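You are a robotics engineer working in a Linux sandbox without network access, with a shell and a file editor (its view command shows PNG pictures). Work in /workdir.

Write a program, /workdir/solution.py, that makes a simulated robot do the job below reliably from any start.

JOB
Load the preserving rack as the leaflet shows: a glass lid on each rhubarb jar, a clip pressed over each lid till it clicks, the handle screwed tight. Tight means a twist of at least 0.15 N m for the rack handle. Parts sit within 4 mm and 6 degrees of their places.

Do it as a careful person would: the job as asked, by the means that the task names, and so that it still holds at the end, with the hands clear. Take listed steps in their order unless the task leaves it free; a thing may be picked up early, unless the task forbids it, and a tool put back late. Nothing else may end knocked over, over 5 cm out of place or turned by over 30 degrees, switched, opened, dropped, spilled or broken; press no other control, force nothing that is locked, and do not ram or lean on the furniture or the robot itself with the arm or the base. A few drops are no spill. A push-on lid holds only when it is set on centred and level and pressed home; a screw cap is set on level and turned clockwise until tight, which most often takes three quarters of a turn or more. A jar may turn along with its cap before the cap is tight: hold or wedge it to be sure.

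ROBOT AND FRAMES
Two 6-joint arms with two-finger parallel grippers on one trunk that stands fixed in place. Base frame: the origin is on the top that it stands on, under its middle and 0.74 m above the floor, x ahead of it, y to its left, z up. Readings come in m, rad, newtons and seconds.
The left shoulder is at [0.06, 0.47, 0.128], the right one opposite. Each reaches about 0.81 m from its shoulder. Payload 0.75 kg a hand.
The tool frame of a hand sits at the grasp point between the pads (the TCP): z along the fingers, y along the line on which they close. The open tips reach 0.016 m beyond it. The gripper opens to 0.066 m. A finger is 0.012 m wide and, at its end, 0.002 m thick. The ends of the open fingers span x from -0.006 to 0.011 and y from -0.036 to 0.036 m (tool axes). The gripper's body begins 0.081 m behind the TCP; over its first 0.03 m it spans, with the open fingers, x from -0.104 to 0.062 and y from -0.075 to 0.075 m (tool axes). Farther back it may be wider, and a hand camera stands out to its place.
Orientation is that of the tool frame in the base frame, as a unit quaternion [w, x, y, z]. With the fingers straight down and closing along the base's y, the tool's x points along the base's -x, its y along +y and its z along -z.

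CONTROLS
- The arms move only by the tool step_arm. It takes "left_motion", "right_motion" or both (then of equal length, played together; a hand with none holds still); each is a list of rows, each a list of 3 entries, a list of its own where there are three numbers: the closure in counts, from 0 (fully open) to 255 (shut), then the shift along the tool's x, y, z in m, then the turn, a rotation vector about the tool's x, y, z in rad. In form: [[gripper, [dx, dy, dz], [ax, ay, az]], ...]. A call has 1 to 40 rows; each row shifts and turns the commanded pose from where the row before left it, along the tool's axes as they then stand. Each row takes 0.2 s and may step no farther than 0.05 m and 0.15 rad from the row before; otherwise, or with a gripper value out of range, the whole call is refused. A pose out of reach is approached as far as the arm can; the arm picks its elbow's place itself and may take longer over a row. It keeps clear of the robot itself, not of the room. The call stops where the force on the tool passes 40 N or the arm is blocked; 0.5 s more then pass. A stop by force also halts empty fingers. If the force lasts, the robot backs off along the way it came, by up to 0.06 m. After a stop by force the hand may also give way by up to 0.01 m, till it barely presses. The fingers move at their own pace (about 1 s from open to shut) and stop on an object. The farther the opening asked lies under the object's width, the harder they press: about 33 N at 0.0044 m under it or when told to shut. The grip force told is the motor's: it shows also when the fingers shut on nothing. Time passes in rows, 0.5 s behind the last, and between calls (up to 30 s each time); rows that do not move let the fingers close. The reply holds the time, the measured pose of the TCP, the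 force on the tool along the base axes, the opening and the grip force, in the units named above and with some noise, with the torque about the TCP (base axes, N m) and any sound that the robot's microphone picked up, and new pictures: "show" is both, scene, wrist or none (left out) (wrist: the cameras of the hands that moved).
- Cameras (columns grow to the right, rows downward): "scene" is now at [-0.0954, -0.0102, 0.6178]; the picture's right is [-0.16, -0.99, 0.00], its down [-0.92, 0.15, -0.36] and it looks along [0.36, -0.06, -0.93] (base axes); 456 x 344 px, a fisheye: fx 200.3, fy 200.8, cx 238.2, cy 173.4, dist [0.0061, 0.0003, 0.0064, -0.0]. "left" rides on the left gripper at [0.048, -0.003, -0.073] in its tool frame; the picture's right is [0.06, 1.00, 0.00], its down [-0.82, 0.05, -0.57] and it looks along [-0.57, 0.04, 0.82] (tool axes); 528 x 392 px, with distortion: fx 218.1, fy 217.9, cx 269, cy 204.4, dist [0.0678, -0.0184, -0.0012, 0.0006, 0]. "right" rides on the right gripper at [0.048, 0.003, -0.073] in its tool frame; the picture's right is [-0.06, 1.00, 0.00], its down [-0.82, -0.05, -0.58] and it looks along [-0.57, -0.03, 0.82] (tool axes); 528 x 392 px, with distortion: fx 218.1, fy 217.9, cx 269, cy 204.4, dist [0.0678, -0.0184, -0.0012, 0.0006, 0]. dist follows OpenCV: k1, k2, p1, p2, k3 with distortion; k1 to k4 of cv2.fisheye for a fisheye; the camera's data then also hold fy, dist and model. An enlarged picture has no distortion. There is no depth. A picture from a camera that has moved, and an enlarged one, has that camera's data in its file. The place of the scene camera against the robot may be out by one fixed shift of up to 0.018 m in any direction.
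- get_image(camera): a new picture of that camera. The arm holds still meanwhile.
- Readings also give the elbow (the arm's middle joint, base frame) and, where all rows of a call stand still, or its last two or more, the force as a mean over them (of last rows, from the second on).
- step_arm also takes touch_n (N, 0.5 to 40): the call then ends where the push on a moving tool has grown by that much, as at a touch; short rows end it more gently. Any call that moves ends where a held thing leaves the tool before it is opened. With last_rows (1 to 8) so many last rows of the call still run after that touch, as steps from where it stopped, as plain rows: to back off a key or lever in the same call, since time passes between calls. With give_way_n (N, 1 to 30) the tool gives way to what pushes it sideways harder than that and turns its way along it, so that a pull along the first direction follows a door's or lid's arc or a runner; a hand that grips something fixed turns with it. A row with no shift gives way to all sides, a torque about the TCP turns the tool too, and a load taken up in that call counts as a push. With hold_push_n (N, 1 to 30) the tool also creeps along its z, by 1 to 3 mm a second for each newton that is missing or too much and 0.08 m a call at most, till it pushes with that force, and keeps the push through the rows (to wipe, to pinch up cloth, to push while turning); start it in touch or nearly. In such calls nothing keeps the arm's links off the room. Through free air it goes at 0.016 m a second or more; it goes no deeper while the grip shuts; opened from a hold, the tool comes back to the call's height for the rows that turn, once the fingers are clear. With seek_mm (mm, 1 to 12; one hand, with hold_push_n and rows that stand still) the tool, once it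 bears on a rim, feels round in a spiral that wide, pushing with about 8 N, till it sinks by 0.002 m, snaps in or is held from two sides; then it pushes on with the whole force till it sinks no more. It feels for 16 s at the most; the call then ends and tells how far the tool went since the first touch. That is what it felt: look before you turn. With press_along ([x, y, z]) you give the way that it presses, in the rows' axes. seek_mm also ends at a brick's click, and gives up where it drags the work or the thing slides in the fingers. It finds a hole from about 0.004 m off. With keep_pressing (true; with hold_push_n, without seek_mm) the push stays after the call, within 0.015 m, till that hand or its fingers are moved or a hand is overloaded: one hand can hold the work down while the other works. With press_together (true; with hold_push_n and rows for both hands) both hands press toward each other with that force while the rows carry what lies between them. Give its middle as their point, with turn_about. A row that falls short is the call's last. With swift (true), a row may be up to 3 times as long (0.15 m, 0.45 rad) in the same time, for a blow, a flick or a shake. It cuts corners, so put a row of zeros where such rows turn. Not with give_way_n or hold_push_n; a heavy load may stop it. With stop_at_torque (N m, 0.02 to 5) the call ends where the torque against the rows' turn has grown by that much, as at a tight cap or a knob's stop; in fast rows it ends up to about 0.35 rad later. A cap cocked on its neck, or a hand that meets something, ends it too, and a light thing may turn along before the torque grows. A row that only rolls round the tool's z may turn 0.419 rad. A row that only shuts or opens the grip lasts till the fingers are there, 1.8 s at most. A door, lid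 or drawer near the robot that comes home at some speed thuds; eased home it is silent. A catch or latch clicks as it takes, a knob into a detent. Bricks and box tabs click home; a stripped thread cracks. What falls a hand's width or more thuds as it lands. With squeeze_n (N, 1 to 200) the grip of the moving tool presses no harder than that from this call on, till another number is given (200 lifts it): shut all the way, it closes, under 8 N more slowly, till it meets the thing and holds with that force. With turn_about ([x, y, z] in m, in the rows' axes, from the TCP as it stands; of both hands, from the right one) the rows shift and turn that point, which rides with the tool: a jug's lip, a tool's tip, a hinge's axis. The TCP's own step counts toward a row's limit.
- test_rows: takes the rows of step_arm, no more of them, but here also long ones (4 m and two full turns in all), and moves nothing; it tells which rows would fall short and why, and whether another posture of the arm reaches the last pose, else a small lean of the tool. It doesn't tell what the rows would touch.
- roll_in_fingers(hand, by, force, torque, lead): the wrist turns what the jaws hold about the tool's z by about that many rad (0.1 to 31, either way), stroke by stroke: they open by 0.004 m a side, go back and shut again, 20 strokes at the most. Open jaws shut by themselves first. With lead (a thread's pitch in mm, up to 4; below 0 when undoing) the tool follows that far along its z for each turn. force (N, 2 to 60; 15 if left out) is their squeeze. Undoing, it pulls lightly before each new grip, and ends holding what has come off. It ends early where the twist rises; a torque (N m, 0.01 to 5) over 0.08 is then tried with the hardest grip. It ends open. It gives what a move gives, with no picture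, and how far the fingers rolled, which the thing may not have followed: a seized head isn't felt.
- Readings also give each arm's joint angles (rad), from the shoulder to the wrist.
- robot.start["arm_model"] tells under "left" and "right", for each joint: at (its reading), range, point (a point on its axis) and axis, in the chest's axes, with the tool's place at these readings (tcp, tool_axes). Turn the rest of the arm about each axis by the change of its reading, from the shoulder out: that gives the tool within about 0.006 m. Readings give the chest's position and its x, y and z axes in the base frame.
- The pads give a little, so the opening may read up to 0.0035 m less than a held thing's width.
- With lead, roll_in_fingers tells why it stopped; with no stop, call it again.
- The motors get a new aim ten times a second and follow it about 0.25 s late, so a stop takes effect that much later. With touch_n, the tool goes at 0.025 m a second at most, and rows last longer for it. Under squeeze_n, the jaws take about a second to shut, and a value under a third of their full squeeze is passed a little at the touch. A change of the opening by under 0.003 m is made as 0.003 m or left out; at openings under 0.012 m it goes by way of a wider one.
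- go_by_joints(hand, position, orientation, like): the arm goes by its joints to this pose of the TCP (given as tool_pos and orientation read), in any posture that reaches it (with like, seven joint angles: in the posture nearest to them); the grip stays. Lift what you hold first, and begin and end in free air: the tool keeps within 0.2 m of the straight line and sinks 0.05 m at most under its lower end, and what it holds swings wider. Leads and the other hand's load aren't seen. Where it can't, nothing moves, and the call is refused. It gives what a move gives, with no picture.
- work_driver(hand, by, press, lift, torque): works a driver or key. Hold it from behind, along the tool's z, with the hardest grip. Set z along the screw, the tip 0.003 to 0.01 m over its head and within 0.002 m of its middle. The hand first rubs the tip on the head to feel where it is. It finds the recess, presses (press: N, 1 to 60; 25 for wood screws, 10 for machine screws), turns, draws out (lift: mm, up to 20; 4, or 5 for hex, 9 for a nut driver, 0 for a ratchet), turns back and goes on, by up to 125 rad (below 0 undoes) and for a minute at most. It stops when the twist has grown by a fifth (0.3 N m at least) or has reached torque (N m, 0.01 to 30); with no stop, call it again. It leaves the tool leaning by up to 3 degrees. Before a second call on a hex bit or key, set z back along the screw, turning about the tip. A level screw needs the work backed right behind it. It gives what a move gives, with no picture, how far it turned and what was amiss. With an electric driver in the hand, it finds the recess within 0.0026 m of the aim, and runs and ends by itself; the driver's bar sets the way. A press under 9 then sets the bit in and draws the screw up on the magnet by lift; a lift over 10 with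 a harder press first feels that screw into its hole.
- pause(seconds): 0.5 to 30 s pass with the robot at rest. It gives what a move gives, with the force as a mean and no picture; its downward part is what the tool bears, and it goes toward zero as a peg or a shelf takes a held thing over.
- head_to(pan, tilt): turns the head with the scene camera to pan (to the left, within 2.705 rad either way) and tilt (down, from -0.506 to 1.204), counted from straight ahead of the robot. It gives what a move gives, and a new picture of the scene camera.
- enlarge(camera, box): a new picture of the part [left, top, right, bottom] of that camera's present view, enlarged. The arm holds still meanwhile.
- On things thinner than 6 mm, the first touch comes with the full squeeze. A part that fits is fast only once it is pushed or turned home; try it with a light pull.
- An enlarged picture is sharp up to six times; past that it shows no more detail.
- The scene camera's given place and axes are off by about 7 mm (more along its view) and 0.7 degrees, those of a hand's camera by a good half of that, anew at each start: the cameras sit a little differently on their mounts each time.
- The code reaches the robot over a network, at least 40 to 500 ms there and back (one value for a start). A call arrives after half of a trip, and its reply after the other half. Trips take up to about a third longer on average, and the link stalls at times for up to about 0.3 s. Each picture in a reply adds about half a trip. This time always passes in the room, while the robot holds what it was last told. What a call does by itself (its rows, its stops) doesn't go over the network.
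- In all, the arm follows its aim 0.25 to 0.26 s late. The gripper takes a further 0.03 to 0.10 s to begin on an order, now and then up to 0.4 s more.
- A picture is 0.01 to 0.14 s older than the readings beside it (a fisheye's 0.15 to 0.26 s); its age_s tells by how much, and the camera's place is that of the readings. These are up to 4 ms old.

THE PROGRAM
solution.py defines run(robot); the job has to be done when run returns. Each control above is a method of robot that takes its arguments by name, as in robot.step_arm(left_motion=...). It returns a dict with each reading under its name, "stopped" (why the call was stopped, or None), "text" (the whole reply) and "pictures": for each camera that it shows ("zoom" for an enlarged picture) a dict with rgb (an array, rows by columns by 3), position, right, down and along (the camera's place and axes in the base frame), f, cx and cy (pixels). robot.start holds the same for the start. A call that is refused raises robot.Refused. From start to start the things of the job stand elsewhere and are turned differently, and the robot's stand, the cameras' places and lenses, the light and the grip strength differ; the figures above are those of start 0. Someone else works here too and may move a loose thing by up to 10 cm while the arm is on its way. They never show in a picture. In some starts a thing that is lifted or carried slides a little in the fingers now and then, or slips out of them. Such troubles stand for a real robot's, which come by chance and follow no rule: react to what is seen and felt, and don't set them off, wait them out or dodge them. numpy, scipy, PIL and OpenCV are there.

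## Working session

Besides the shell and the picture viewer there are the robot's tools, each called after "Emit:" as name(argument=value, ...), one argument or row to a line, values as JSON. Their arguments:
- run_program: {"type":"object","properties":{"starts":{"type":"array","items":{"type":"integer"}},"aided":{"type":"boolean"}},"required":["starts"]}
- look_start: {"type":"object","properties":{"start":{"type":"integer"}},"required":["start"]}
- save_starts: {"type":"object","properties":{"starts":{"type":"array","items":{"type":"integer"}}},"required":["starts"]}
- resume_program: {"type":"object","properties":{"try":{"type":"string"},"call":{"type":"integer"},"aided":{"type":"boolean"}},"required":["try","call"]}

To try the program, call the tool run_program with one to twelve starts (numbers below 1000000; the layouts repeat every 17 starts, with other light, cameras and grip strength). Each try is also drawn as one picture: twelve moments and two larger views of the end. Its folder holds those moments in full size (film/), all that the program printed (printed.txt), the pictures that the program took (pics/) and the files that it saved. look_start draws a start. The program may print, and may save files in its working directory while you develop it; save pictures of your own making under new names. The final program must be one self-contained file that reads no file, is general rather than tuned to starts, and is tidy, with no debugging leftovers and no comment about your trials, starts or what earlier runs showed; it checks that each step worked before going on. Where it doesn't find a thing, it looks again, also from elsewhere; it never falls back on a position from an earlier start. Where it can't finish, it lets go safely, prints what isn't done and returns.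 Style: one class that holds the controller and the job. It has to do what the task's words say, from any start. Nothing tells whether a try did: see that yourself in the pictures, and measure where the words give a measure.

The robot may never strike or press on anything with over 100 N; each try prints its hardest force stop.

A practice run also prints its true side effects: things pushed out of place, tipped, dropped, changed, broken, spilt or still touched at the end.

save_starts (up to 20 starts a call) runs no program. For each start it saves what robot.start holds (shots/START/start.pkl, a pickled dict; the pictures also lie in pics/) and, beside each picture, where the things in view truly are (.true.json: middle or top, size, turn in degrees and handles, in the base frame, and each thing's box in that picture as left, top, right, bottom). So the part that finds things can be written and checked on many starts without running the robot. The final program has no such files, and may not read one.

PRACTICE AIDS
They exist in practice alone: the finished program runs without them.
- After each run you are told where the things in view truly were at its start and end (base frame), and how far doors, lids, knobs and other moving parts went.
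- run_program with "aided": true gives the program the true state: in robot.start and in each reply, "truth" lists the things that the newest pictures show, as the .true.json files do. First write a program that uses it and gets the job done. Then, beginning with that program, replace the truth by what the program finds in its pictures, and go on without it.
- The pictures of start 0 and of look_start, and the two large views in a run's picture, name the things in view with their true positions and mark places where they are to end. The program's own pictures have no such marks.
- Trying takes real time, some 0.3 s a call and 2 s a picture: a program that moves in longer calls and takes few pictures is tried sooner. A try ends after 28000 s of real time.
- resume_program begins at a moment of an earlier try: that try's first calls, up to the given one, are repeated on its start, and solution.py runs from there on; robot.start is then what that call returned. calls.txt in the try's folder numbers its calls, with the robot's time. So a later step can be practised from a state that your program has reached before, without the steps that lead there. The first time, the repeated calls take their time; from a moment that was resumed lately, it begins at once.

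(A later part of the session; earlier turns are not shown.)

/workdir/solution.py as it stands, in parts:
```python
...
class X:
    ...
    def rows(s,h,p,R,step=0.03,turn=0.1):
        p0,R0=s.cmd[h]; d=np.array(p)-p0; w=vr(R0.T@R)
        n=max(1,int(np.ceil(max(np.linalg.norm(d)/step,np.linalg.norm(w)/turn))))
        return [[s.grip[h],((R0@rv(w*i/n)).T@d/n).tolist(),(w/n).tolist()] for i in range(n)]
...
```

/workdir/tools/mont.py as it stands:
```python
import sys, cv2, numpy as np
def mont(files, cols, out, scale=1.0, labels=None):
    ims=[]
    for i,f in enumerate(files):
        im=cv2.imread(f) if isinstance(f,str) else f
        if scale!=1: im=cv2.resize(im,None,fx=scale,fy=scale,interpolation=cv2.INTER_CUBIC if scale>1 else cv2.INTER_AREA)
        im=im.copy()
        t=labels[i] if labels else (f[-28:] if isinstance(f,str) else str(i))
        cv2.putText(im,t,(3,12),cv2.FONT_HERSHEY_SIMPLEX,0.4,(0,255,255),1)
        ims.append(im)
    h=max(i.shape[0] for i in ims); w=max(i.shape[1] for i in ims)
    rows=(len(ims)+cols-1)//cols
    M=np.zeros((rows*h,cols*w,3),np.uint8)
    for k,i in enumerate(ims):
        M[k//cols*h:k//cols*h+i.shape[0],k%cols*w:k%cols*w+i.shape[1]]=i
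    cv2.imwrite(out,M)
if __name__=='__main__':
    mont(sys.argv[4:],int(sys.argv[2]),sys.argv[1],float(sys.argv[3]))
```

View /workdir/view/a.png

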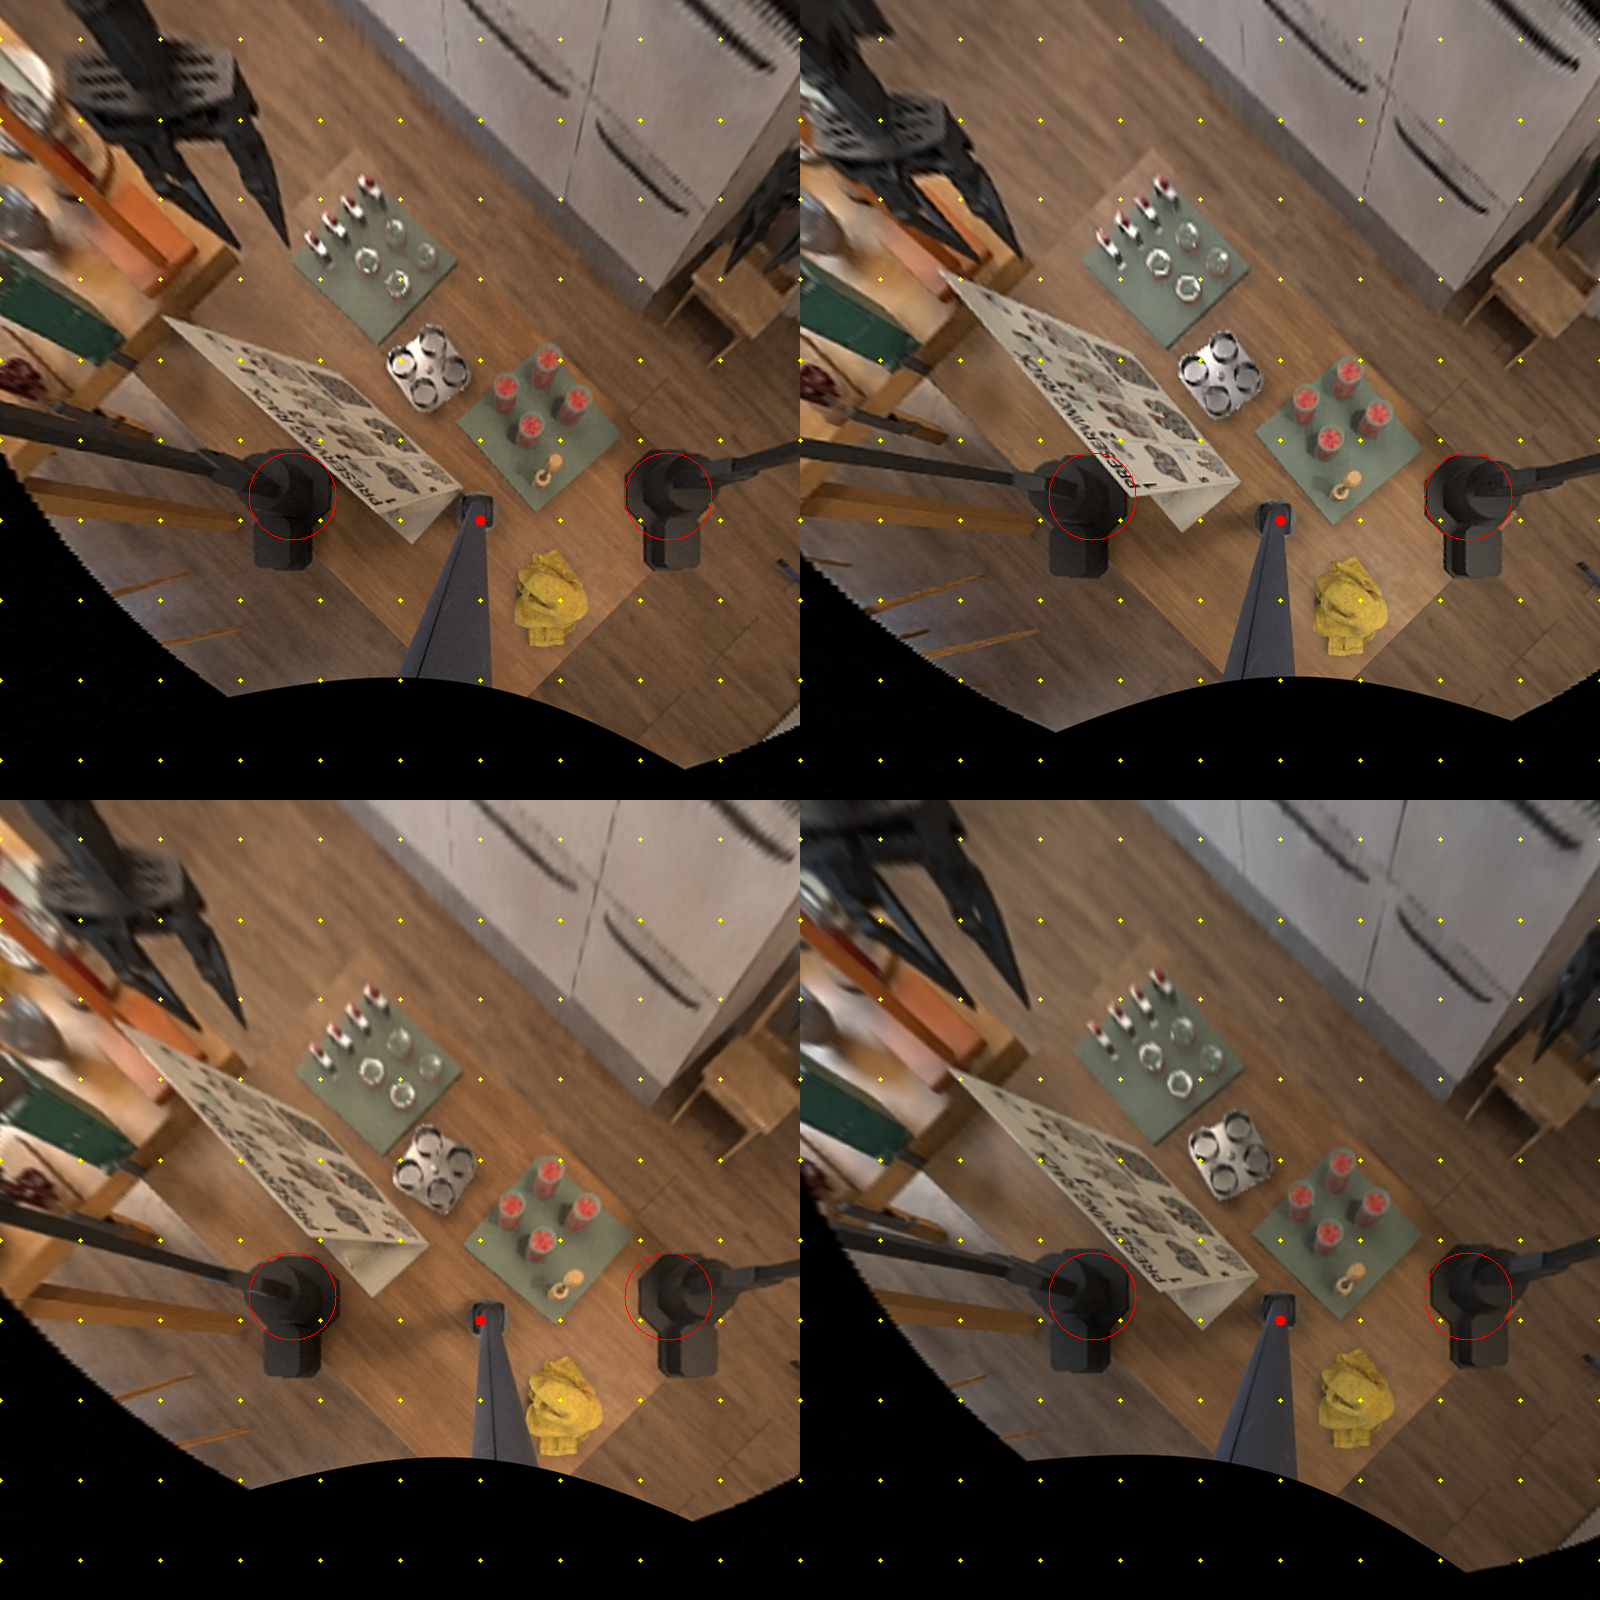

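View /workdir/runs/009_start31/film.png

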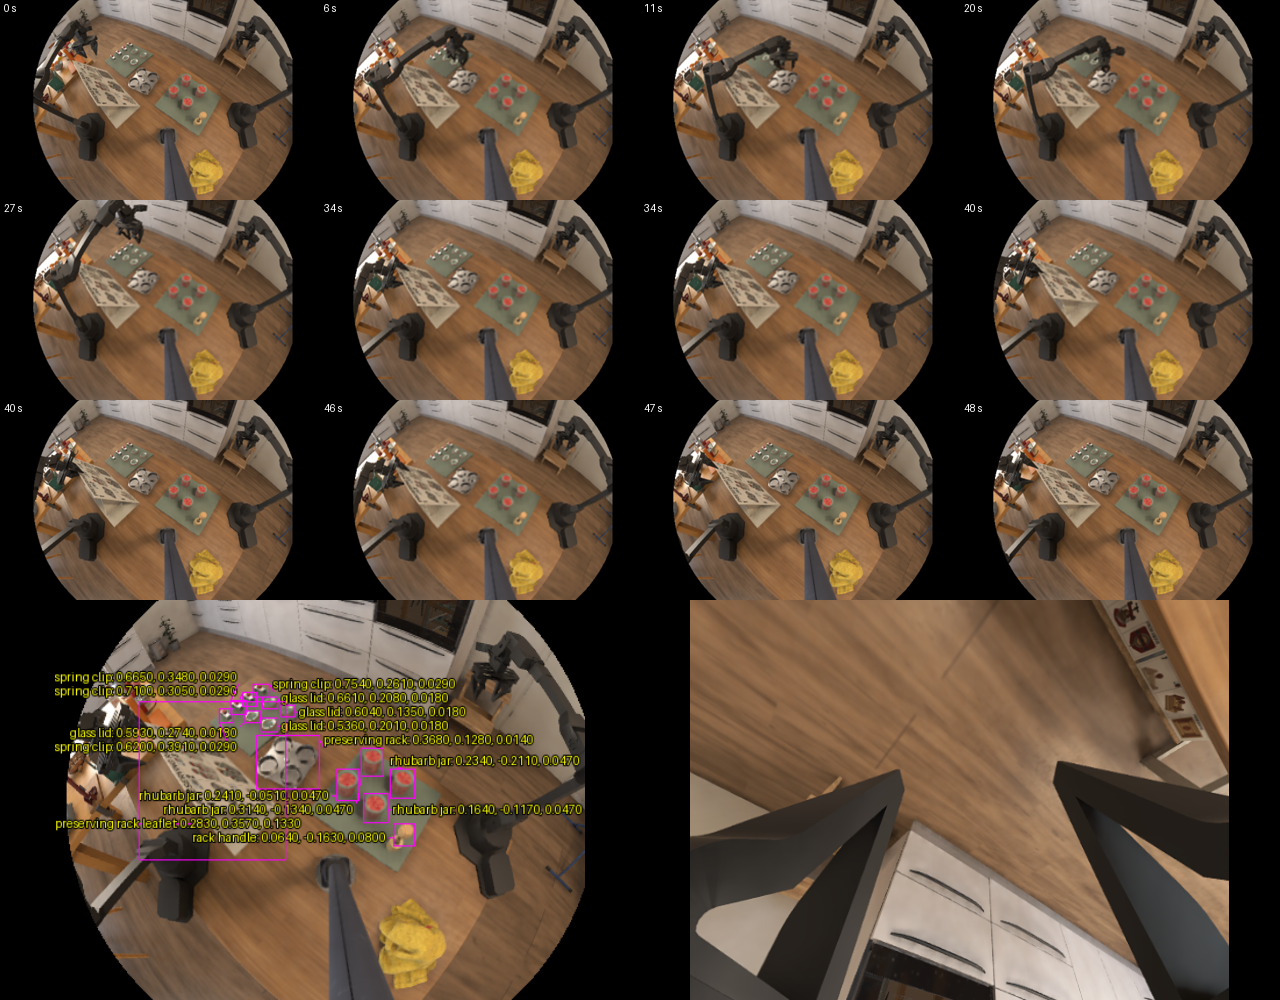

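```bash
cd /workdir; cat > dev/m.py <<'E'
import numpy as np, cv2, pickle
from scipy.spatial.transform import Rotation
np.set_printoptions(precision=4, suppress=True, linewidth=200)
SHOULDER = {'left': np.array([0.06, 0.47, 0.128]), 'right': np.array([0.06, -0.47, 0.128])}
UPPER_ARM = np.array([0.05955, 0.0, 0.3]); FOREARM = 0.3; HAND = 0.1997
PLAY = np.array([2.0, 15.0, 7.0, 2.0, 3.0, 2.0]) * 1e-3
UP=np.array([0,0,1.])
def turn(v): return Rotation.from_rotvec(v).as_matrix()
def turn_of(R): return Rotation.from_matrix(R).as_rotvec()
def Rz(a): c,s=np.cos(a),np.sin(a); return np.array([[c,-s,0],[s,c,0],[0,0,1.]])
def Ry(a): c,s=np.cos(a),np.sin(a); return np.array([[c,0,s],[0,1,0],[-s,0,c]])
def grip_axes(heading,lean=0.0): return Rz(heading)@Ry(np.pi-lean)
def fk(hand,q):
    R=Rz(q[0])@Ry(q[1]); p=SHOULDER[hand]+R@UPPER_ARM; R=R@Ry(q[2]); p=p+R[:,2]*FOREARM; R=R@Rz(q[3])@Ry(q[4])@Rz(q[5])
    return p+R[:,2]*HAND,R
def ik(hand,p,R,near):
    w=p-R[:,2]*HAND-SHOULDER[hand]; L=np.linalg.norm(UPPER_ARM); kink=np.arctan2(UPPER_ARM[0],UPPER_ARM[2])
    bend=np.arccos(np.clip((w@w-L*L-FOREARM**2)/(2*L*FOREARM),-1,0.99))
    rise=np.arctan2(np.hypot(w[0],w[1]),w[2])-np.arctan2(FOREARM*np.sin(bend),L+FOREARM*np.cos(bend))
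    az=np.arctan2(w[1],w[0]); M=(Rz(az)@Ry(rise+bend)).T@R
    a=np.array([az,rise-kink,bend+kink,np.arctan2(M[1,2],M[0,2]),np.arccos(np.clip(M[2,2],-1,1)),np.arctan2(M[2,1],-M[2,0])])
    b=a*[1,1,1,1,-1,1]+[0,0,0,np.pi,0,np.pi]
    return min((near+(q-near+np.pi)%(2*np.pi)-np.pi for q in(a,b)),key=lambda q:np.abs(q-near).sum())
class X:
    def __init__(s,robot):
        s.robot=robot; s.now=robot.start; s.log=[]; s.mlog=[]; s.npic=0
        s.aim={h:s.pose(h) for h in SHOULDER}; s.jaws={h:0 if s.now[h+'_opening']>0.0645 else 255 for h in SHOULDER}
        s.sag={h:np.zeros(6) for h in SHOULDER}; s.way={h:np.zeros(6) for h in SHOULDER}
        s.goal=dict(s.aim); s.truth=robot.start.get('truth'); s.known={}
    def pose(s,h):
        w,x,y,z=s.now[h+'_orientation']; return np.array(s.now[h+'_tool_pos']),Rotation.from_quat([x,y,z,w]).as_matrix()
    def joints(s,h):
        q=np.array(s.now[h+'_joint angles'])[[0,1,3,4,5,6]]; return q*([-1,1,1,-1,1,-1] if h=='left' else 1)
    def call(s,name,**k):
        r=getattr(s.robot,name)(**k)
        if 'left_tool_pos' in r: s.now=r
        if r.get('truth'): s.truth=r['truth']
        s.log.append((name,k,{a:b for a,b in r.items() if a!='pictures'},{c:{a:b for a,b in p.items() if a!='rgb'} for c,p in r.get('pictures',{}).items()}))
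        return r
    def save(s): pickle.dump(s.log,open('log.pkl','wb')); pickle.dump(s.mlog,open('mlog.pkl','wb'))
    def things(s,n): return [t for t in s.truth if t['name']==n]
    def rows_to(s,h,p,R):
        p0,R0=s.aim[h]; d=p-p0; w=turn_of(R0.T@R); n=max(1,int(np.ceil(max(np.linalg.norm(d)/0.049,np.linalg.norm(w)/0.148))))
        s.aim[h]=(p,R)
        return [[s.jaws[h],((R0@turn(w*i/n)).T@d/n).tolist(),(w/n).tolist()] for i in range(n)]
    def follow(s,h,poses,pace=0.035,learn=True,rest=1,**k):
        p0,R0=s.pose(h); q=q0=s.joints(h); way=s.way[h]; rows=[]
        for p1,R1 in poses:
            p1=np.array(p1,float); w=turn_of(R0.T@R1); n=max(1,int(np.ceil(max(np.linalg.norm(p1-p0)/pace,np.linalg.norm(w)/min(0.12,4*pace+0.02)))))
            for i in range(1,n+1):
                qn=ik(h,p0+(p1-p0)*i/n,R0@turn(w*i/n),q); way=np.clip(way+(qn-q)/0.002,-1,1); q=qn
                rows+=s.rows_to(h,*fk(h,q+s.sag[h]+way*PLAY))
            rows+=[[s.jaws[h],[0,0,0],[0,0,0]]]*rest
            p0,R0=p1,R1
        for i in range(0,len(rows),40):
            r=s.call('step_arm',**{h+'_motion':rows[i:i+40]},**k)
            if r['stopped']: break
        s.way[h]=way; s.goal[h]=(p0,R0); qm=s.joints(h)
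        s.mlog.append(dict(call=len(s.log),h=h,q0=q0,q=q,qm=qm,aim=q+s.sag[h]+way*PLAY,way=way,stopped=r['stopped'],err=s.pose(h)[0]-p0,rerr=turn_of(s.pose(h)[1]@R0.T)))
        if r['stopped']:
            print('STOPPED',len(s.log),r['stopped']); s.sag[h]=np.zeros(6); s.way[h]=np.zeros(6); s.aim[h]=s.pose(h)
        elif learn: s.sag[h]=s.sag[h]+np.clip(q-qm,-0.03,0.03)
        return r
    def settle(s,h,p,R,tol=0.001,tries=4,**k):
        for i in range(tries):
            r=s.follow(h,[(p,R)],**k)
            if r['stopped'] or np.linalg.norm(s.pose(h)[0]-p)<tol: break
        return r
    def grip(s,h,v,rest=1,**k):
        s.jaws[h]=v; return s.call('step_arm',**{h+'_motion':[[v,[0,0,0],[0,0,0]]]*rest},**k)
    def pic(s,cam,tag=''):
        p=s.call('get_image',camera=cam)['pictures'][cam]; s.log[-1][1]['tag']=tag; return p
    def proj(s,pic,P):
        d=np.array(P,float)-pic['position']
        v=np.array([d@pic['right'],d@pic['down'],d@pic['along']])
        if pic.get('model')=='fisheye':
            r=np.hypot(v[0],v[1]); th=np.arctan2(r,v[2]); k=pic['dist']
            td=th*(1+k[0]*th**2+k[1]*th**4+k[2]*th**6+k[3]*th**8); xy=v[:2]/r*td
        else:
            xy=v[:2]/v[2]
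            if 'dist' in pic:
                k=pic['dist']; r2=xy@xy; xy=xy*(1+k[0]*r2+k[1]*r2*r2)
        return np.array([pic['cx']+pic['f']*xy[0],pic['cy']+pic.get('fy',pic['f'])*xy[1]])
    def zoom(s,cam,pic,P,half,tag=''):
        u=s.proj(pic,P); H,W=pic['rgb'].shape[:2]
        u=np.clip(u,half,[W-half,H-half])
        p=s.call('enlarge',camera=cam,box=[int(u[0]-half),int(u[1]-half),int(u[0]+half),int(u[1]+half)])['pictures']['zoom']; s.log[-1][1]['tag']=tag; return p
    def leaf_pose(s,c,yaw,depth=0.015,lift=0):
        u=Rz(yaw)[:,0]; v=Rz(yaw)[:,1]; lean=np.radians(28); z=-v*np.sin(lean)-UP*np.cos(lean); R=np.column_stack([-u,np.cross(z,-u),z])
        return np.r_[c[0],c[1],0.265+lift]+v*0.043+z*depth,R
    def park(s,L,pics=False):
        c=np.array(L['centre'][:2]); yaw=np.radians(L['yaw']); h='left'
        p,R=s.pose(h); s.follow(h,[(np.r_[p[:2],0.34],R)])
        s.settle(h,*s.leaf_pose(c,yaw,-0.05),tol=0.003)
        if pics: s.pic(h,'leaflet')
        s.settle(h,*s.leaf_pose(c,yaw),tol=0.003,pace=0.015)
        r=s.grip(h,255); print('leaflet grip',r['left_opening'])
        s.settle(h,*s.leaf_pose(c,yaw,lift=0.035),tol=0.005,pace=0.01)
        d=np.radians
        s.follow(h,[s.leaf_pose(a,b,lift=0.035) for a,b in[((0.19,0.29),yaw),((0.16,0.25),d(15)),((0.0,0.205),d(5)),((-0.14,0.18),d(12))]],pace=0.02,rest=0)
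        s.settle(h,*s.leaf_pose((-0.14,0.18),d(12),lift=0.0),tol=0.003,pace=0.01)
        s.grip(h,0)
        s.follow(h,[s.leaf_pose((-0.14,0.18),d(12),-0.06)])
        if pics: s.pic(h,'parked')
        s.follow(h,[((0.1,0.24,0.36),grip_axes(d(-80),d(0))),((0.3,0.2,0.3),grip_axes(d(-50)))],rest=0)
def lean_for(h,p,heading,dmax=0.575,lift=0.03):
    for t in np.radians(np.arange(0,91,2.5)):
        w=p+UP*lift-grip_axes(heading,t)[:,2]*HAND-SHOULDER[h]
        if np.linalg.norm(w)<dmax: return t
    return t
def bearing(h,p): return np.arctan2(p[1]-SHOULDER[h][1],p[0]-SHOULDER[h][0])
E
cat > dev/e6.py <<'E'
def run(robot):
    x=X(robot); d=np.radians
    try:
        T={n:x.things(n) for n in('preserving rack leaflet','preserving rack','rhubarb jar','glass lid','spring clip','rack handle')}
        print({n:len(v) for n,v in T.items()})
        x.park(T['preserving rack leaflet'][0],True)
        h='left'; rack=np.array(T['preserving rack'][0]['centre'])*[1,1,0]; ry=d(T['preserving rack'][0]['yaw'])
        R=grip_axes(ry-np.pi/2)
        x.settle(h,rack+[0,0,0.16],R); x.pic(h,'rack')
        x.settle(h,rack+Rz(ry)@[0.045,0.045,0.095],R); x.pic(h,'cup')
        x.grip(h,255); x.pic(h,'shut'); x.grip(h,128); x.pic(h,'half'); x.grip(h,0)
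        x.settle(h,rack+Rz(ry)@[-0.045,-0.045,0.095],R); x.pic(h,'cup')
        x.settle(h,rack+[0,0,0.095],grip_axes(ry-np.pi/2,d(25))); x.pic(h,'rack lean')
        key=lambda t:np.linalg.norm(np.array(t['centre'])-SHOULDER['left'])
        lids=sorted(T['glass lid'],key=key)
        for t in (lids[0],lids[-1]):
            c=np.array(t['centre'])*[1,1,0]; az=bearing(h,c); R=grip_axes(az,lean_for(h,c+[0,0,0.06],az))
            x.settle(h,c+[0,0,0.12]-Rz(az)[:,0]*0.02,R); x.pic(h,'lid high')
            x.settle(h,c+[0,0,0.06],R); p=x.pic(h,'lid'); x.zoom(h,p,c+[0,0,0.02],80,'lid')
            x.follow(h,[(c+[0,0,0.10],R)])
        clips=sorted(T['spring clip'],key=key)
        for t in (clips[0],clips[-1]):
            c=np.array(t['centre'])*[1,1,0]; az=d(t['yaw'])-np.pi/2; R=grip_axes(az,lean_for(h,c+[0,0,0.06],az,0.585))
            print('clip lean',np.degrees(lean_for(h,c+[0,0,0.06],az,0.585)))
            x.settle(h,c+[0,0,0.13]-Rz(az)[:,0]*0.03,R); x.pic(h,'clip high')
            x.settle(h,c+[0,0,0.085],R); p=x.pic(h,'clip'); x.zoom(h,p,c+[0,0,0.03],80,'clip')
            x.follow(h,[(c+[0,0,0.13]-Rz(az)[:,0]*0.03,R)])
        jars=sorted(T['rhubarb jar'],key=key)
        x.follow(h,[(rack+[0,0,0.2],grip_axes(d(-50),d(10)))])
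        c=np.array(jars[0]['centre'])*[1,1,0]; az=bearing(h,c); R=grip_axes(az,lean_for(h,c+[0,0,0.1],az))
        x.settle(h,c+[0,0,0.17]-Rz(az)[:,0]*0.02,R); x.pic(h,'jar high')
        x.settle(h,c+[0,0,0.115],R); p=x.pic(h,'jar'); x.zoom(h,p,c+[0,0,0.06],100,'jar')
        x.follow(h,[(c+[0,0,0.17]-Rz(az)[:,0]*0.02,R),((0.3,0.4,0.3),grip_axes(0))])
        x.pic('scene','clear')
        h='right'
        for t in jars[2:]:
            c=np.array(t['centre'])*[1,1,0]; az=bearing(h,c); R=grip_axes(az)
            x.settle(h,c+[0,0,0.19],R); x.pic(h,'jar high')
            x.settle(h,c+[0,0,0.115],R); p=x.pic(h,'jar')
            x.follow(h,[(c+[0,0,0.19],R)])
        c=np.array(T['rack handle'][0]['centre'])*[1,1,0]; az=bearing(h,c)
        for lean in(60,75,90):
            R=grip_axes(az,d(lean)); p0,R0=x.aim[h]; p=c+[0,0,0.085]
            try: print(lean,x.call('test_rows',right_motion=[[0,(R0.T@(p-p0)).tolist(),turn_of(R0.T@R).tolist()]])['text'][:300])
            except Exception as e: print(e)
        R=grip_axes(az,d(60)); x.follow(h,[(c+[0,0,0.22]-Rz(az)[:,0]*0.05,R)]); x.pic(h,'handle high')
        x.settle(h,c+[0,0,0.11]-Rz(az)[:,0]*0.05,R); x.pic(h,'handle')
    finally: x.save()
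E
cat dev/m.py dev/e6.py > solution.py
```

```text
(no output)
```

Emit:
run_program(
  starts=[0,3,4,28,31,10],
  aided=true,
)

```text
start 0: the program ran to its end; ended at 130 s after 126 calls; force stops 1, the hardest at 40 N; side effects: none; picture: runs/011_start0/film.png
truly, at the start (base frame, m): preserving rack middle [0.358, 0.12, 0.014], turned 35.0 degrees; rhubarb jar middle [0.184, -0.119, 0.047], turned 54.0 degrees; glass lid middle [0.621, 0.126, 0.018], turned 46.0 degrees; rhubarb jar middle [0.269, -0.064, 0.047], turned 22.0 degrees; glass lid middle [0.677, 0.2, 0.018], turned 46.0 degrees; rhubarb jar middle [0.242, -0.222, 0.047], turned 67.0 degrees; glass lid middle [0.552, 0.191, 0.018], turned 46.0 degrees; rhubarb jar middle [0.331, -0.156, 0.047], turned 34.0 degrees; glass lid middle [0.608, 0.265, 0.018], turned 46.0 degrees; spring clip middle [0.77, 0.254, 0.029], turned 50.0 degrees; spring clip middle [0.725, 0.296, 0.029], turned 41.0 degrees; spring clip middle [0.68, 0.339, 0.029], turned 48.0 degrees; spring clip middle [0.635, 0.382, 0.029], turned 43.0 degrees; rack handle middle [0.08, -0.152, 0.08], turned 42.0 degrees; preserving rack leaflet middle [0.14, 0.256, 0.133], turned 48.0 degrees; jar board middle [0.214, -0.153, 0.025], turned 42.0 degrees
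truly, at the end (base frame, m): preserving rack middle [0.358, 0.12, 0.014], turned 35.0 degrees; rhubarb jar middle [0.184, -0.119, 0.047], turned 54.0 degrees; glass lid middle [0.621, 0.126, 0.018], turned 46.0 degrees; rhubarb jar middle [0.269, -0.064, 0.047], turned 22.0 degrees; glass lid middle [0.677, 0.2, 0.018], turned 46.0 degrees; rhubarb jar middle [0.242, -0.222, 0.047], turned 67.0 degrees; glass lid middle [0.552, 0.191, 0.018], turned 46.0 degrees; rhubarb jar middle [0.331, -0.156, 0.047], turned 34.0 degrees; glass lid middle [0.608, 0.265, 0.018], turned 46.0 degrees; spring clip middle [0.77, 0.254, 0.029], turned 50.0 degrees; spring clip middle [0.725, 0.296, 0.029], turned 41.0 degrees; spring clip middle [0.68, 0.339, 0.029], turned 48.0 degrees; spring clip middle [0.635, 0.382, 0.029], turned 43.0 degrees; rack handle middle [0.08, -0.152, 0.08], turned 42.0 degrees; jar board middle [0.214, -0.153, 0.025], turned 42.0 degrees; yellow t-shirt middle [-0.204, -0.175, 0.032], its own corners (two of the hem, then the upper outer ends) [[-0.152, -0.116, 0.001], [-0.196, -0.173, 0.001], [-0.309, -0.14, 0.001], [-0.111, -0.19, 0.001]], the middle of its top edge [-0.279, -0.218, 0.005], 21% lying open
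{'preserving rack leaflet': 1, 'preserving rack': 1, 'rhubarb jar': 4, 'glass lid': 4, 'spring clip': 4, 'rack handle': 1}
leaflet grip 0.0027
STOPPED 8 stopped in row 2 (left hand): the force on the tool passed its limit at 40 N (the readings are from after the stop); the commanded pose is now the measured one
clip lean 7.499999999999999
clip lean 65.0
60 right hand would fall short: row 1 (row 1: the arm can't take that pose from this posture; short by 0.041 m and 0.209 rad; another posture of the arm reaches the last pose)
75 right hand would fall short: row 1 (row 1: the arm can't take that pose from this posture; short by 0.07 m and 0.454 rad; another posture of the arm reaches the last pose)
90 right hand would fall short: row 1 (row 1: the arm can't take that pose from this posture; short by 0.087 m and 0.646 rad; no clear posture reaches the last pose from here; it does with the tool turned by [-0.175, 0.017, -0.192] rad about the base axes)

start 3: the program ran to its end; ended at 138 s after 124 calls; force stops 0; side effects: none; picture: runs/011_start3/film.png
truly, at the start (base frame, m): preserving rack middle [0.374, 0.111, 0.014], turned 60.0 degrees; rhubarb jar middle [0.159, -0.107, 0.047], turned 48.0 degrees; glass lid middle [0.582, 0.156, 0.018], turned 39.0 degrees; rhubarb jar middle [0.249, -0.06, 0.047], turned 16.0 degrees; glass lid middle [0.647, 0.222, 0.018], turned 39.0 degrees; rhubarb jar middle [0.207, -0.214, 0.047], turned 61.0 degrees; glass lid middle [0.522, 0.23, 0.018], turned 39.0 degrees; rhubarb jar middle [0.302, -0.157, 0.047], turned 28.0 degrees; glass lid middle [0.587, 0.296, 0.018], turned 39.0 degrees; spring clip middle [0.746, 0.263, 0.029], turned 43.0 degrees; spring clip middle [0.707, 0.311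, 0.029], turned 34.0 degrees; spring clip middle [0.668, 0.36, 0.029], turned 41.0 degrees; spring clip middle [0.629, 0.408, 0.029], turned 36.0 degrees; rack handle middle [0.052, -0.129, 0.08], turned 36.0 degrees; preserving rack leaflet middle [0.257, 0.342, 0.133], turned 37.0 degrees; lid board middle [0.606, 0.285, 0.005], turned 39.0 degrees
truly, at the end (base frame, m): preserving rack middle [0.374, 0.111, 0.014], turned 60.0 degrees; rhubarb jar middle [0.159, -0.107, 0.047], turned 48.0 degrees; glass lid middle [0.582, 0.156, 0.018], turned 39.0 degrees; rhubarb jar middle [0.249, -0.06, 0.047], turned 16.0 degrees; glass lid middle [0.647, 0.222, 0.018], turned 39.0 degrees; rhubarb jar middle [0.207, -0.214, 0.047], turned 61.0 degrees; glass lid middle [0.522, 0.23, 0.018], turned 39.0 degrees; rhubarb jar middle [0.302, -0.157, 0.047], turned 28.0 degrees; glass lid middle [0.587, 0.296, 0.018], turned 39.0 degrees; spring clip middle [0.746, 0.263, 0.029], turned 43.0 degrees; spring clip middle [0.707, 0.311, 0.029], turned 34.0 degrees; spring clip middle [0.668, 0.36, 0.029], turned 41.0 degrees; spring clip middle [0.629, 0.408, 0.029], turned 36.0 degrees; rack handle middle [0.052, -0.129, 0.08], turned 36.0 degrees; jar board middle [0.186, -0.143, 0.025], turned 36.0 degrees; yellow t-shirt middle [-0.204, -0.175, 0.032], its own corners (two of the hem, then the upper outer ends) [[-0.152, -0.116, 0.001], [-0.196, -0.173, 0.001], [-0.309, -0.14, 0.001], [-0.111, -0.19, 0.001]], the middle of its top edge [-0.279, -0.218, 0.005], 21% lying open
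truly, parts that move: citrus press lever turns from 80 (shut) to 0 (open) degrees: 80 at the start, 80 to 80 on the way, 80 at the end
{'preserving rack leaflet': 1, 'preserving rack': 1, 'rhubarb jar': 4, 'glass lid': 4, 'spring clip': 4, 'rack handle': 1}
leaflet grip 0.0025
clip lean 5.0
clip lean 57.5
60 right hand would fall short: row 1 (row 1: the arm can't take that pose from this posture; short by 0.041 m and 0.209 rad; another posture of the arm reaches the last pose)
75 right hand would fall short: row 1 (row 1: the arm can't take that pose from this posture; short by 0.07 m and 0.436 rad; another posture of the arm reaches the last pose)
90 right hand would fall short: row 1 (row 1: the arm can't take that pose from this posture; short by 0.087 m and 0.663 rad; another posture of the arm reaches the last pose)

start 4: the program ran to its end; ended at 125 s after 118 calls; force stops 0; side effects: none; picture: runs/011_start4/film.png
truly, at the start (base frame, m): preserving rack middle [0.379, 0.111, 0.014], turned 29.0 degrees; rhubarb jar middle [0.159, -0.11, 0.047], turned 57.0 degrees; glass lid middle [0.594, 0.152, 0.018], turned 39.0 degrees; rhubarb jar middle [0.24, -0.049, 0.047], turned 25.0 degrees; glass lid middle [0.658, 0.218, 0.018], turned 39.0 degrees; rhubarb jar middle [0.223, -0.209, 0.047], turned 70.0 degrees; glass lid middle [0.533, 0.226, 0.018], turned 39.0 degrees; rhubarb jar middle [0.308, -0.138, 0.047], turned 37.0 degrees; glass lid middle [0.598, 0.292, 0.018], turned 39.0 degrees; spring clip middle [0.757, 0.26, 0.029], turned 43.0 degrees; spring clip middle [0.718, 0.308, 0.029], turned 34.0 degrees; spring clip middle [0.678, 0.356, 0.029], turned 41.0 degrees; spring clip middle [0.639, 0.404, 0.029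], turned 36.0 degrees; rack handle middle [0.057, -0.148, 0.08], turned 45.0 degrees; preserving rack leaflet middle [0.183, 0.263, 0.133], turned 43.0 degrees; lid board middle [0.617, 0.281, 0.005], turned 39.0 degrees
truly, at the end (base frame, m): preserving rack middle [0.379, 0.111, 0.014], turned 29.0 degrees; rhubarb jar middle [0.159, -0.11, 0.047], turned 57.0 degrees; glass lid middle [0.594, 0.152, 0.018], turned 39.0 degrees; rhubarb jar middle [0.24, -0.049, 0.047], turned 25.0 degrees; glass lid middle [0.658, 0.218, 0.018], turned 39.0 degrees; rhubarb jar middle [0.223, -0.209, 0.047], turned 70.0 degrees; glass lid middle [0.533, 0.226, 0.018], turned 39.0 degrees; rhubarb jar middle [0.308, -0.138, 0.047], turned 37.0 degrees; glass lid middle [0.598, 0.292, 0.018], turned 39.0 degrees; spring clip middle [0.757, 0.26, 0.029], turned 43.0 degrees; spring clip middle [0.718, 0.308, 0.029], turned 34.0 degrees; spring clip middle [0.678, 0.356, 0.029], turned 41.0 degrees; spring clip middle [0.639, 0.404, 0.029], turned 36.0 degrees; rack handle middle [0.057, -0.148, 0.08], turned 45.0 degrees; jar board middle [0.191, -0.141, 0.025], turned 45.0 degrees; yellow t-shirt middle [-0.204, -0.175, 0.032], its own corners (two of the hem, then the upper outer ends) [[-0.152, -0.116, 0.001], [-0.196, -0.173, 0.001], [-0.309, -0.14, 0.001], [-0.111, -0.19, 0.001]], the middle of its top edge [-0.279, -0.218, 0.005], 21% lying open
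{'preserving rack leaflet': 1, 'preserving rack': 1, 'rhubarb jar': 4, 'glass lid': 4, 'spring clip': 4, 'rack handle': 1}
leaflet grip 0.0031
clip lean 10.0
clip lean 62.50000000000001
60 right hand would fall short: row 1 (row 1: the arm can't take that pose from this posture; short by 0.04 m and 0.209 rad; another posture of the arm reaches the last pose)
75 right hand would fall short: row 1 (row 1: the arm can't take that pose from this posture; short by 0.069 m and 0.454 rad; another posture of the arm reaches the last pose)
90 right hand would fall short: row 1 (row 1: the arm can't take that pose from this posture; short by 0.086 m and 0.663 rad; no clear posture reaches the last pose from here; it does with the tool turned by [-0.175, 0.0, -0.192] rad about the base axes)

start 28: the program ran to its end; ended at 126 s after 120 calls; force stops 0; side effects: none; picture: runs/011_start28/film.png
truly, at the start (base frame, m): preserving rack middle [0.354, 0.132, 0.014], turned 37.0 degrees; rhubarb jar middle [0.17, -0.12, 0.047], turned 52.0 degrees; glass lid middle [0.617, 0.137, 0.018], turned 44.0 degrees; rhubarb jar middle [0.256, -0.067, 0.047], turned 20.0 degrees; glass lid middle [0.676, 0.208, 0.018], turned 44.0 degrees; rhubarb jar middle [0.225, -0.224, 0.047], turned 65.0 degrees; glass lid middle [0.551, 0.206, 0.018], turned 44.0 degrees; rhubarb jar middle [0.315, -0.161, 0.047], turned 32.0 degrees; glass lid middle [0.611, 0.276, 0.018], turned 44.0 degrees; spring clip middle [0.772, 0.257, 0.029], turned 48.0 degrees; spring clip middle [0.729, 0.302, 0.029], turned 39.0 degrees; spring clip middle [0.686, 0.347, 0.029], turned 46.0 degrees; spring clip middle [0.644, 0.392, 0.029], turned 41.0 degrees; rack handle middle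 [0.064, -0.149, 0.08], turned 40.0 degrees; preserving rack leaflet middle [0.196, 0.294, 0.133], turned 40.0 degrees; lid board middle [0.631, 0.267, 0.005], turned 44.0 degrees
truly, at the end (base frame, m): preserving rack middle [0.354, 0.132, 0.014], turned 37.0 degrees; rhubarb jar middle [0.17, -0.12, 0.047], turned 52.0 degrees; glass lid middle [0.617, 0.137, 0.018], turned 44.0 degrees; rhubarb jar middle [0.256, -0.067, 0.047], turned 20.0 degrees; glass lid middle [0.676, 0.208, 0.018], turned 44.0 degrees; rhubarb jar middle [0.225, -0.224, 0.047], turned 65.0 degrees; glass lid middle [0.551, 0.206, 0.018], turned 44.0 degrees; rhubarb jar middle [0.315, -0.161, 0.047], turned 32.0 degrees; glass lid middle [0.611, 0.276, 0.018], turned 44.0 degrees; spring clip middle [0.772, 0.257, 0.029], turned 48.0 degrees; spring clip middle [0.729, 0.302, 0.029], turned 39.0 degrees; spring clip middle [0.686, 0.347, 0.029], turned 46.0 degrees; spring clip middle [0.644, 0.392, 0.029], turned 41.0 degrees; rack handle middle [0.064, -0.149, 0.08], turned 40.0 degrees; jar board middle [0.199, -0.154, 0.025], turned 40.0 degrees; yellow t-shirt middle [-0.204, -0.175, 0.032], its own corners (two of the hem, then the upper outer ends) [[-0.152, -0.116, 0.001], [-0.196, -0.173, 0.001], [-0.309, -0.14, 0.001], [-0.111, -0.19, 0.001]], the middle of its top edge [-0.279, -0.218, 0.005], 21% lying open
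{'preserving rack leaflet': 1, 'preserving rack': 1, 'rhubarb jar': 4, 'glass lid': 4, 'spring clip': 4, 'rack handle': 1}
leaflet grip 0.0026
clip lean 12.5
clip lean 67.5
60 right hand would fall short: row 1 (row 1: the arm can't take that pose from this posture; short by 0.041 m and 0.209 rad; another posture of the arm reaches the last pose)
75 right hand would fall short: row 1 (row 1: the arm can't take that pose from this posture; short by 0.07 m and 0.454 rad; another posture of the arm reaches the last pose)
90 right hand would fall short: row 1 (row 1: the arm can't take that pose from this posture; short by 0.086 m and 0.663 rad; no clear posture reaches the last pose from here; it does with the tool turned by [-0.175, 0.0, -0.192] rad about the base axes)

start 31: the program ran to its end; ended at 130 s after 125 calls; force stops 0; side effects: none; picture: runs/011_start31/film.png
truly, at the start (base frame, m): preserving rack middle [0.368, 0.128, 0.014], turned 59.0 degrees; rhubarb jar middle [0.164, -0.117, 0.047], turned 61.0 degrees; glass lid middle [0.604, 0.135, 0.018], turned 46.0 degrees; rhubarb jar middle [0.241, -0.051, 0.047], turned 29.0 degrees; glass lid middle [0.661, 0.208, 0.018], turned 46.0 degrees; rhubarb jar middle [0.234, -0.211, 0.047], turned 74.0 degrees; glass lid middle [0.536, 0.201, 0.018], turned 46.0 degrees; rhubarb jar middle [0.314, -0.134, 0.047], turned 41.0 degrees; glass lid middle [0.593, 0.274, 0.018], turned 46.0 degrees; spring clip middle [0.754, 0.261, 0.029], turned 50.0 degrees; spring clip middle [0.71, 0.305, 0.029], turned 41.0 degrees; spring clip middle [0.665, 0.348, 0.029], turned 48.0 degrees; spring clip middle [0.62, 0.391, 0.029], turned 43.0 degrees; rack handle middle [0.064,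 -0.163, 0.08], turned 49.0 degrees; preserving rack leaflet middle [0.28, 0.356, 0.133], turned 42.0 degrees; lid board middle [0.613, 0.266, 0.005], turned 46.0 degrees
truly, at the end (base frame, m): preserving rack middle [0.368, 0.128, 0.014], turned 59.0 degrees; rhubarb jar middle [0.164, -0.117, 0.047], turned 61.0 degrees; glass lid middle [0.604, 0.135, 0.018], turned 46.0 degrees; rhubarb jar middle [0.241, -0.051, 0.047], turned 29.0 degrees; glass lid middle [0.661, 0.208, 0.018], turned 46.0 degrees; rhubarb jar middle [0.234, -0.211, 0.047], turned 74.0 degrees; glass lid middle [0.536, 0.201, 0.018], turned 46.0 degrees; rhubarb jar middle [0.314, -0.134, 0.047], turned 41.0 degrees; glass lid middle [0.593, 0.274, 0.018], turned 46.0 degrees; spring clip middle [0.754, 0.261, 0.029], turned 50.0 degrees; spring clip middle [0.71, 0.305, 0.029], turned 41.0 degrees; spring clip middle [0.665, 0.348, 0.029], turned 48.0 degrees; spring clip middle [0.62, 0.391, 0.029], turned 43.0 degrees; rack handle middle [0.064, -0.163, 0.08], turned 49.0 degrees; jar board middle [0.198, -0.146, 0.025], turned 49.0 degrees; yellow t-shirt middle [-0.204, -0.175, 0.032], its own corners (two of the hem, then the upper outer ends) [[-0.152, -0.116, 0.001], [-0.196, -0.173, 0.001], [-0.309, -0.14, 0.001], [-0.111, -0.19, 0.001]], the middle of its top edge [-0.279, -0.218, 0.005], 21% lying open
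{'preserving rack leaflet': 1, 'preserving rack': 1, 'rhubarb jar': 4, 'glass lid': 4, 'spring clip': 4, 'rack handle': 1}
leaflet grip 0.0025
clip lean 2.5
clip lean 55.0
60 right hand would fall short: row 1 (row 1: the arm can't take that pose from this posture; short by 0.04 m and 0.209 rad; another posture of the arm reaches the last pose)
75 right hand would fall short: row 1 (row 1: the arm can't take that pose from this posture; short by 0.069 m and 0.454 rad; another posture of the arm reaches the last pose)
90 right hand would fall short: row 1 (row 1: the arm can't take that pose from this posture; short by 0.081 m and 0.628 rad; no clear posture reaches the last pose from here; it does with the tool turned by [-0.175, 0.0, -0.192] rad about the base axes)

start 10: the program ran to its end; ended at 137 s after 131 calls; force stops 0; side effects: none; picture: runs/011_start10/film.png
truly, at the start (base frame, m): preserving rack middle [0.363, 0.127, 0.014], turned 30.0 degrees; rhubarb jar middle [0.162, -0.117, 0.047], turned 54.0 degrees; glass lid middle [0.605, 0.162, 0.018], turned 44.0 degrees; rhubarb jar middle [0.246, -0.061, 0.047], turned 22.0 degrees; glass lid middle [0.664, 0.234, 0.018], turned 44.0 degrees; rhubarb jar middle [0.22, -0.219, 0.047], turned 67.0 degrees; glass lid middle [0.538, 0.23, 0.018], turned 44.0 degrees; rhubarb jar middle [0.308, -0.153, 0.047], turned 34.0 degrees; glass lid middle [0.597, 0.301, 0.018], turned 44.0 degrees; spring clip middle [0.758, 0.284, 0.029], turned 48.0 degrees; spring clip middle [0.715, 0.329, 0.029], turned 39.0 degrees; spring clip middle [0.671, 0.373, 0.029], turned 46.0 degrees; spring clip middle [0.628, 0.417, 0.029], turned 41.0 degrees; rack handle middle [0.057, -0.151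, 0.08], turned 42.0 degrees; preserving rack leaflet middle [0.264, 0.341, 0.133], turned 44.0 degrees; lid board middle [0.617, 0.293, 0.005], turned 44.0 degrees
truly, at the end (base frame, m): preserving rack middle [0.363, 0.127, 0.014], turned 30.0 degrees; rhubarb jar middle [0.162, -0.117, 0.047], turned 54.0 degrees; glass lid middle [0.605, 0.162, 0.018], turned 44.0 degrees; rhubarb jar middle [0.246, -0.061, 0.047], turned 22.0 degrees; glass lid middle [0.664, 0.234, 0.018], turned 44.0 degrees; rhubarb jar middle [0.22, -0.219, 0.047], turned 67.0 degrees; glass lid middle [0.538, 0.23, 0.018], turned 44.0 degrees; rhubarb jar middle [0.308, -0.153, 0.047], turned 34.0 degrees; glass lid middle [0.597, 0.301, 0.018], turned 44.0 degrees; spring clip middle [0.758, 0.284, 0.029], turned 48.0 degrees; spring clip middle [0.715, 0.329, 0.029], turned 39.0 degrees; spring clip middle [0.671, 0.373, 0.029], turned 46.0 degrees; spring clip middle [0.628, 0.417, 0.029], turned 41.0 degrees; rack handle middle [0.057, -0.151, 0.08], turned 42.0 degrees; jar board middle [0.192, -0.15, 0.025], turned 42.0 degrees; yellow t-shirt middle [-0.204, -0.175, 0.032], its own corners (two of the hem, then the upper outer ends) [[-0.152, -0.116, 0.001], [-0.196, -0.173, 0.001], [-0.309, -0.14, 0.001], [-0.111, -0.19, 0.001]], the middle of its top edge [-0.279, -0.218, 0.005], 21% lying open
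{'preserving rack leaflet': 1, 'preserving rack': 1, 'rhubarb jar': 4, 'glass lid': 4, 'spring clip': 4, 'rack handle': 1}
leaflet grip 0.0026
clip lean 5.0
clip lean 57.5
60 right hand would fall short: row 1 (row 1: the arm can't take that pose from this posture; short by 0.039 m and 0.209 rad; another posture of the arm reaches the last pose)
75 right hand would fall short: row 1 (row 1: the arm can't take that pose from this posture; short by 0.068 m and 0.454 rad; another posture of the arm reaches the last pose)
90 right hand would fall short: row 1 (row 1: the arm can't take that pose from this posture; short by 0.086 m and 0.663 rad; no clear posture reaches the last pose from here; it does with the tool turned by [-0.175, 0.0, -0.192] rad about the base axes)
```

View /workdir/runs/011_start0/film.png

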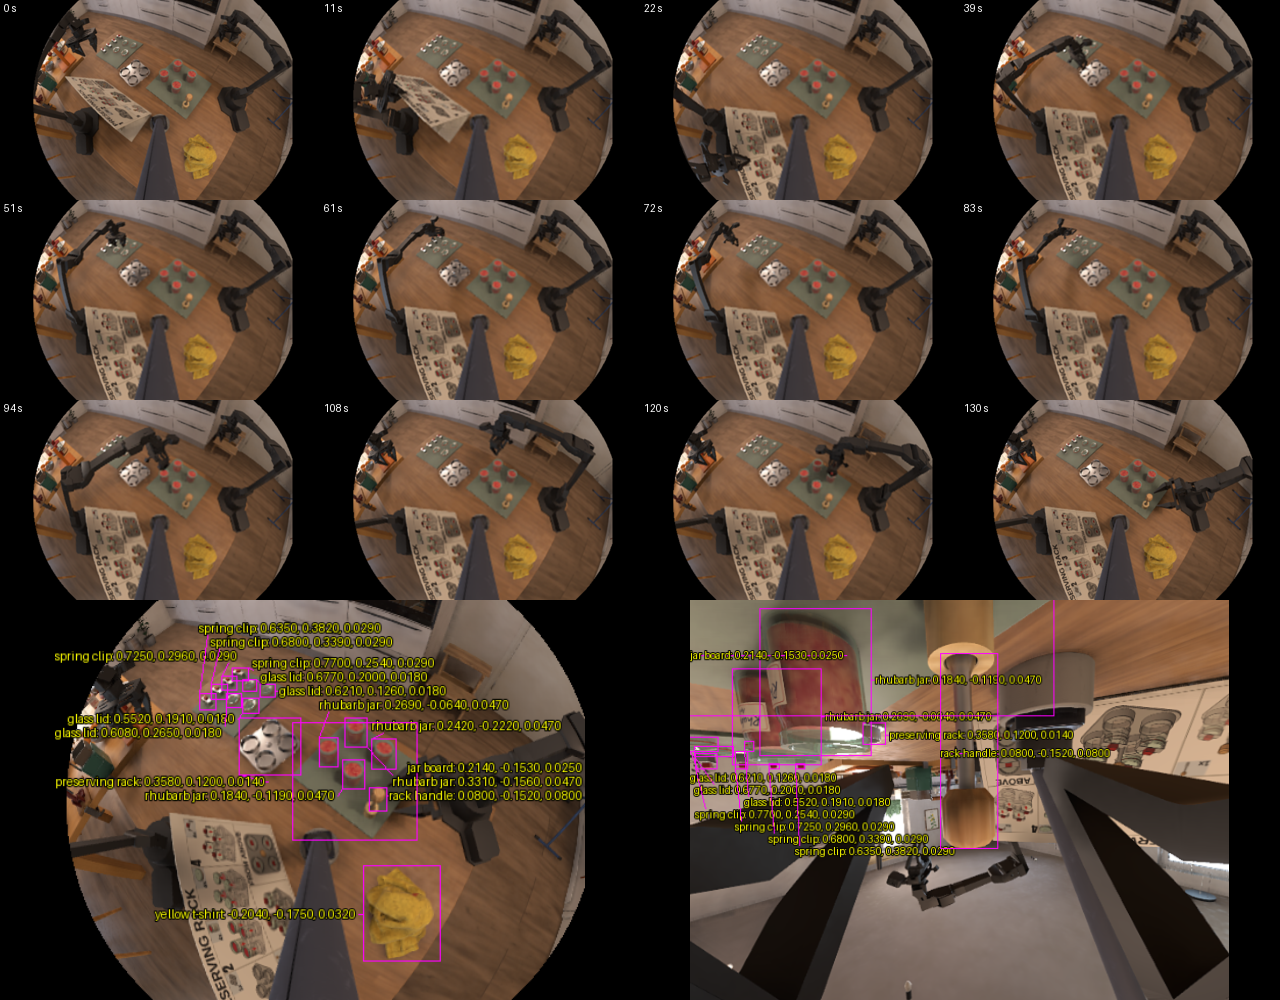

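```bash
cd /workdir; ls runs/011_start3/pics/*.png | wc -l; python3 tools/mont.py view/a.png 4 0.9 $(ls runs/011_start3/pics/*.png | tail -n +4 | head -16); python3 tools/mont.py view/b.png 4 0.9 $(ls runs/011_start3/pics/*.png | tail -n +20); cat runs/011_start3/pics/$(ls runs/011_start3/pics | grep left.json | sed -n 3p); head -12 runs/011_start0/calls.txt | cut -c1-200
```

```text
33
{"position": [-0.2061, 0.2703, 0.3847], "right": [-0.2465, 0.8459, -0.4728], "down": [0.733, 0.482, 0.4801], "along": [0.634, -0.2283, -0.7388], "f": 218.1, "cx": 269.0, "cy": 204.4, "fy": 217.9, "dist": [0.0678, -0.0184, -0.0012, 0.0006, 0], "model": "radial", "age_s": 0.122}1 1.0 s step_arm
2 3.5 s step_arm
3 3.6 s get_image
4 5.4 s step_arm
5 6.9 s step_arm
6 8.5 s step_arm
7 9.4 s step_arm
8 10.6 s step_arm
9 16.4 s step_arm
10 17.7 s step_arm
11 18.7 s step_arm
12 19.6 s step_arm
```

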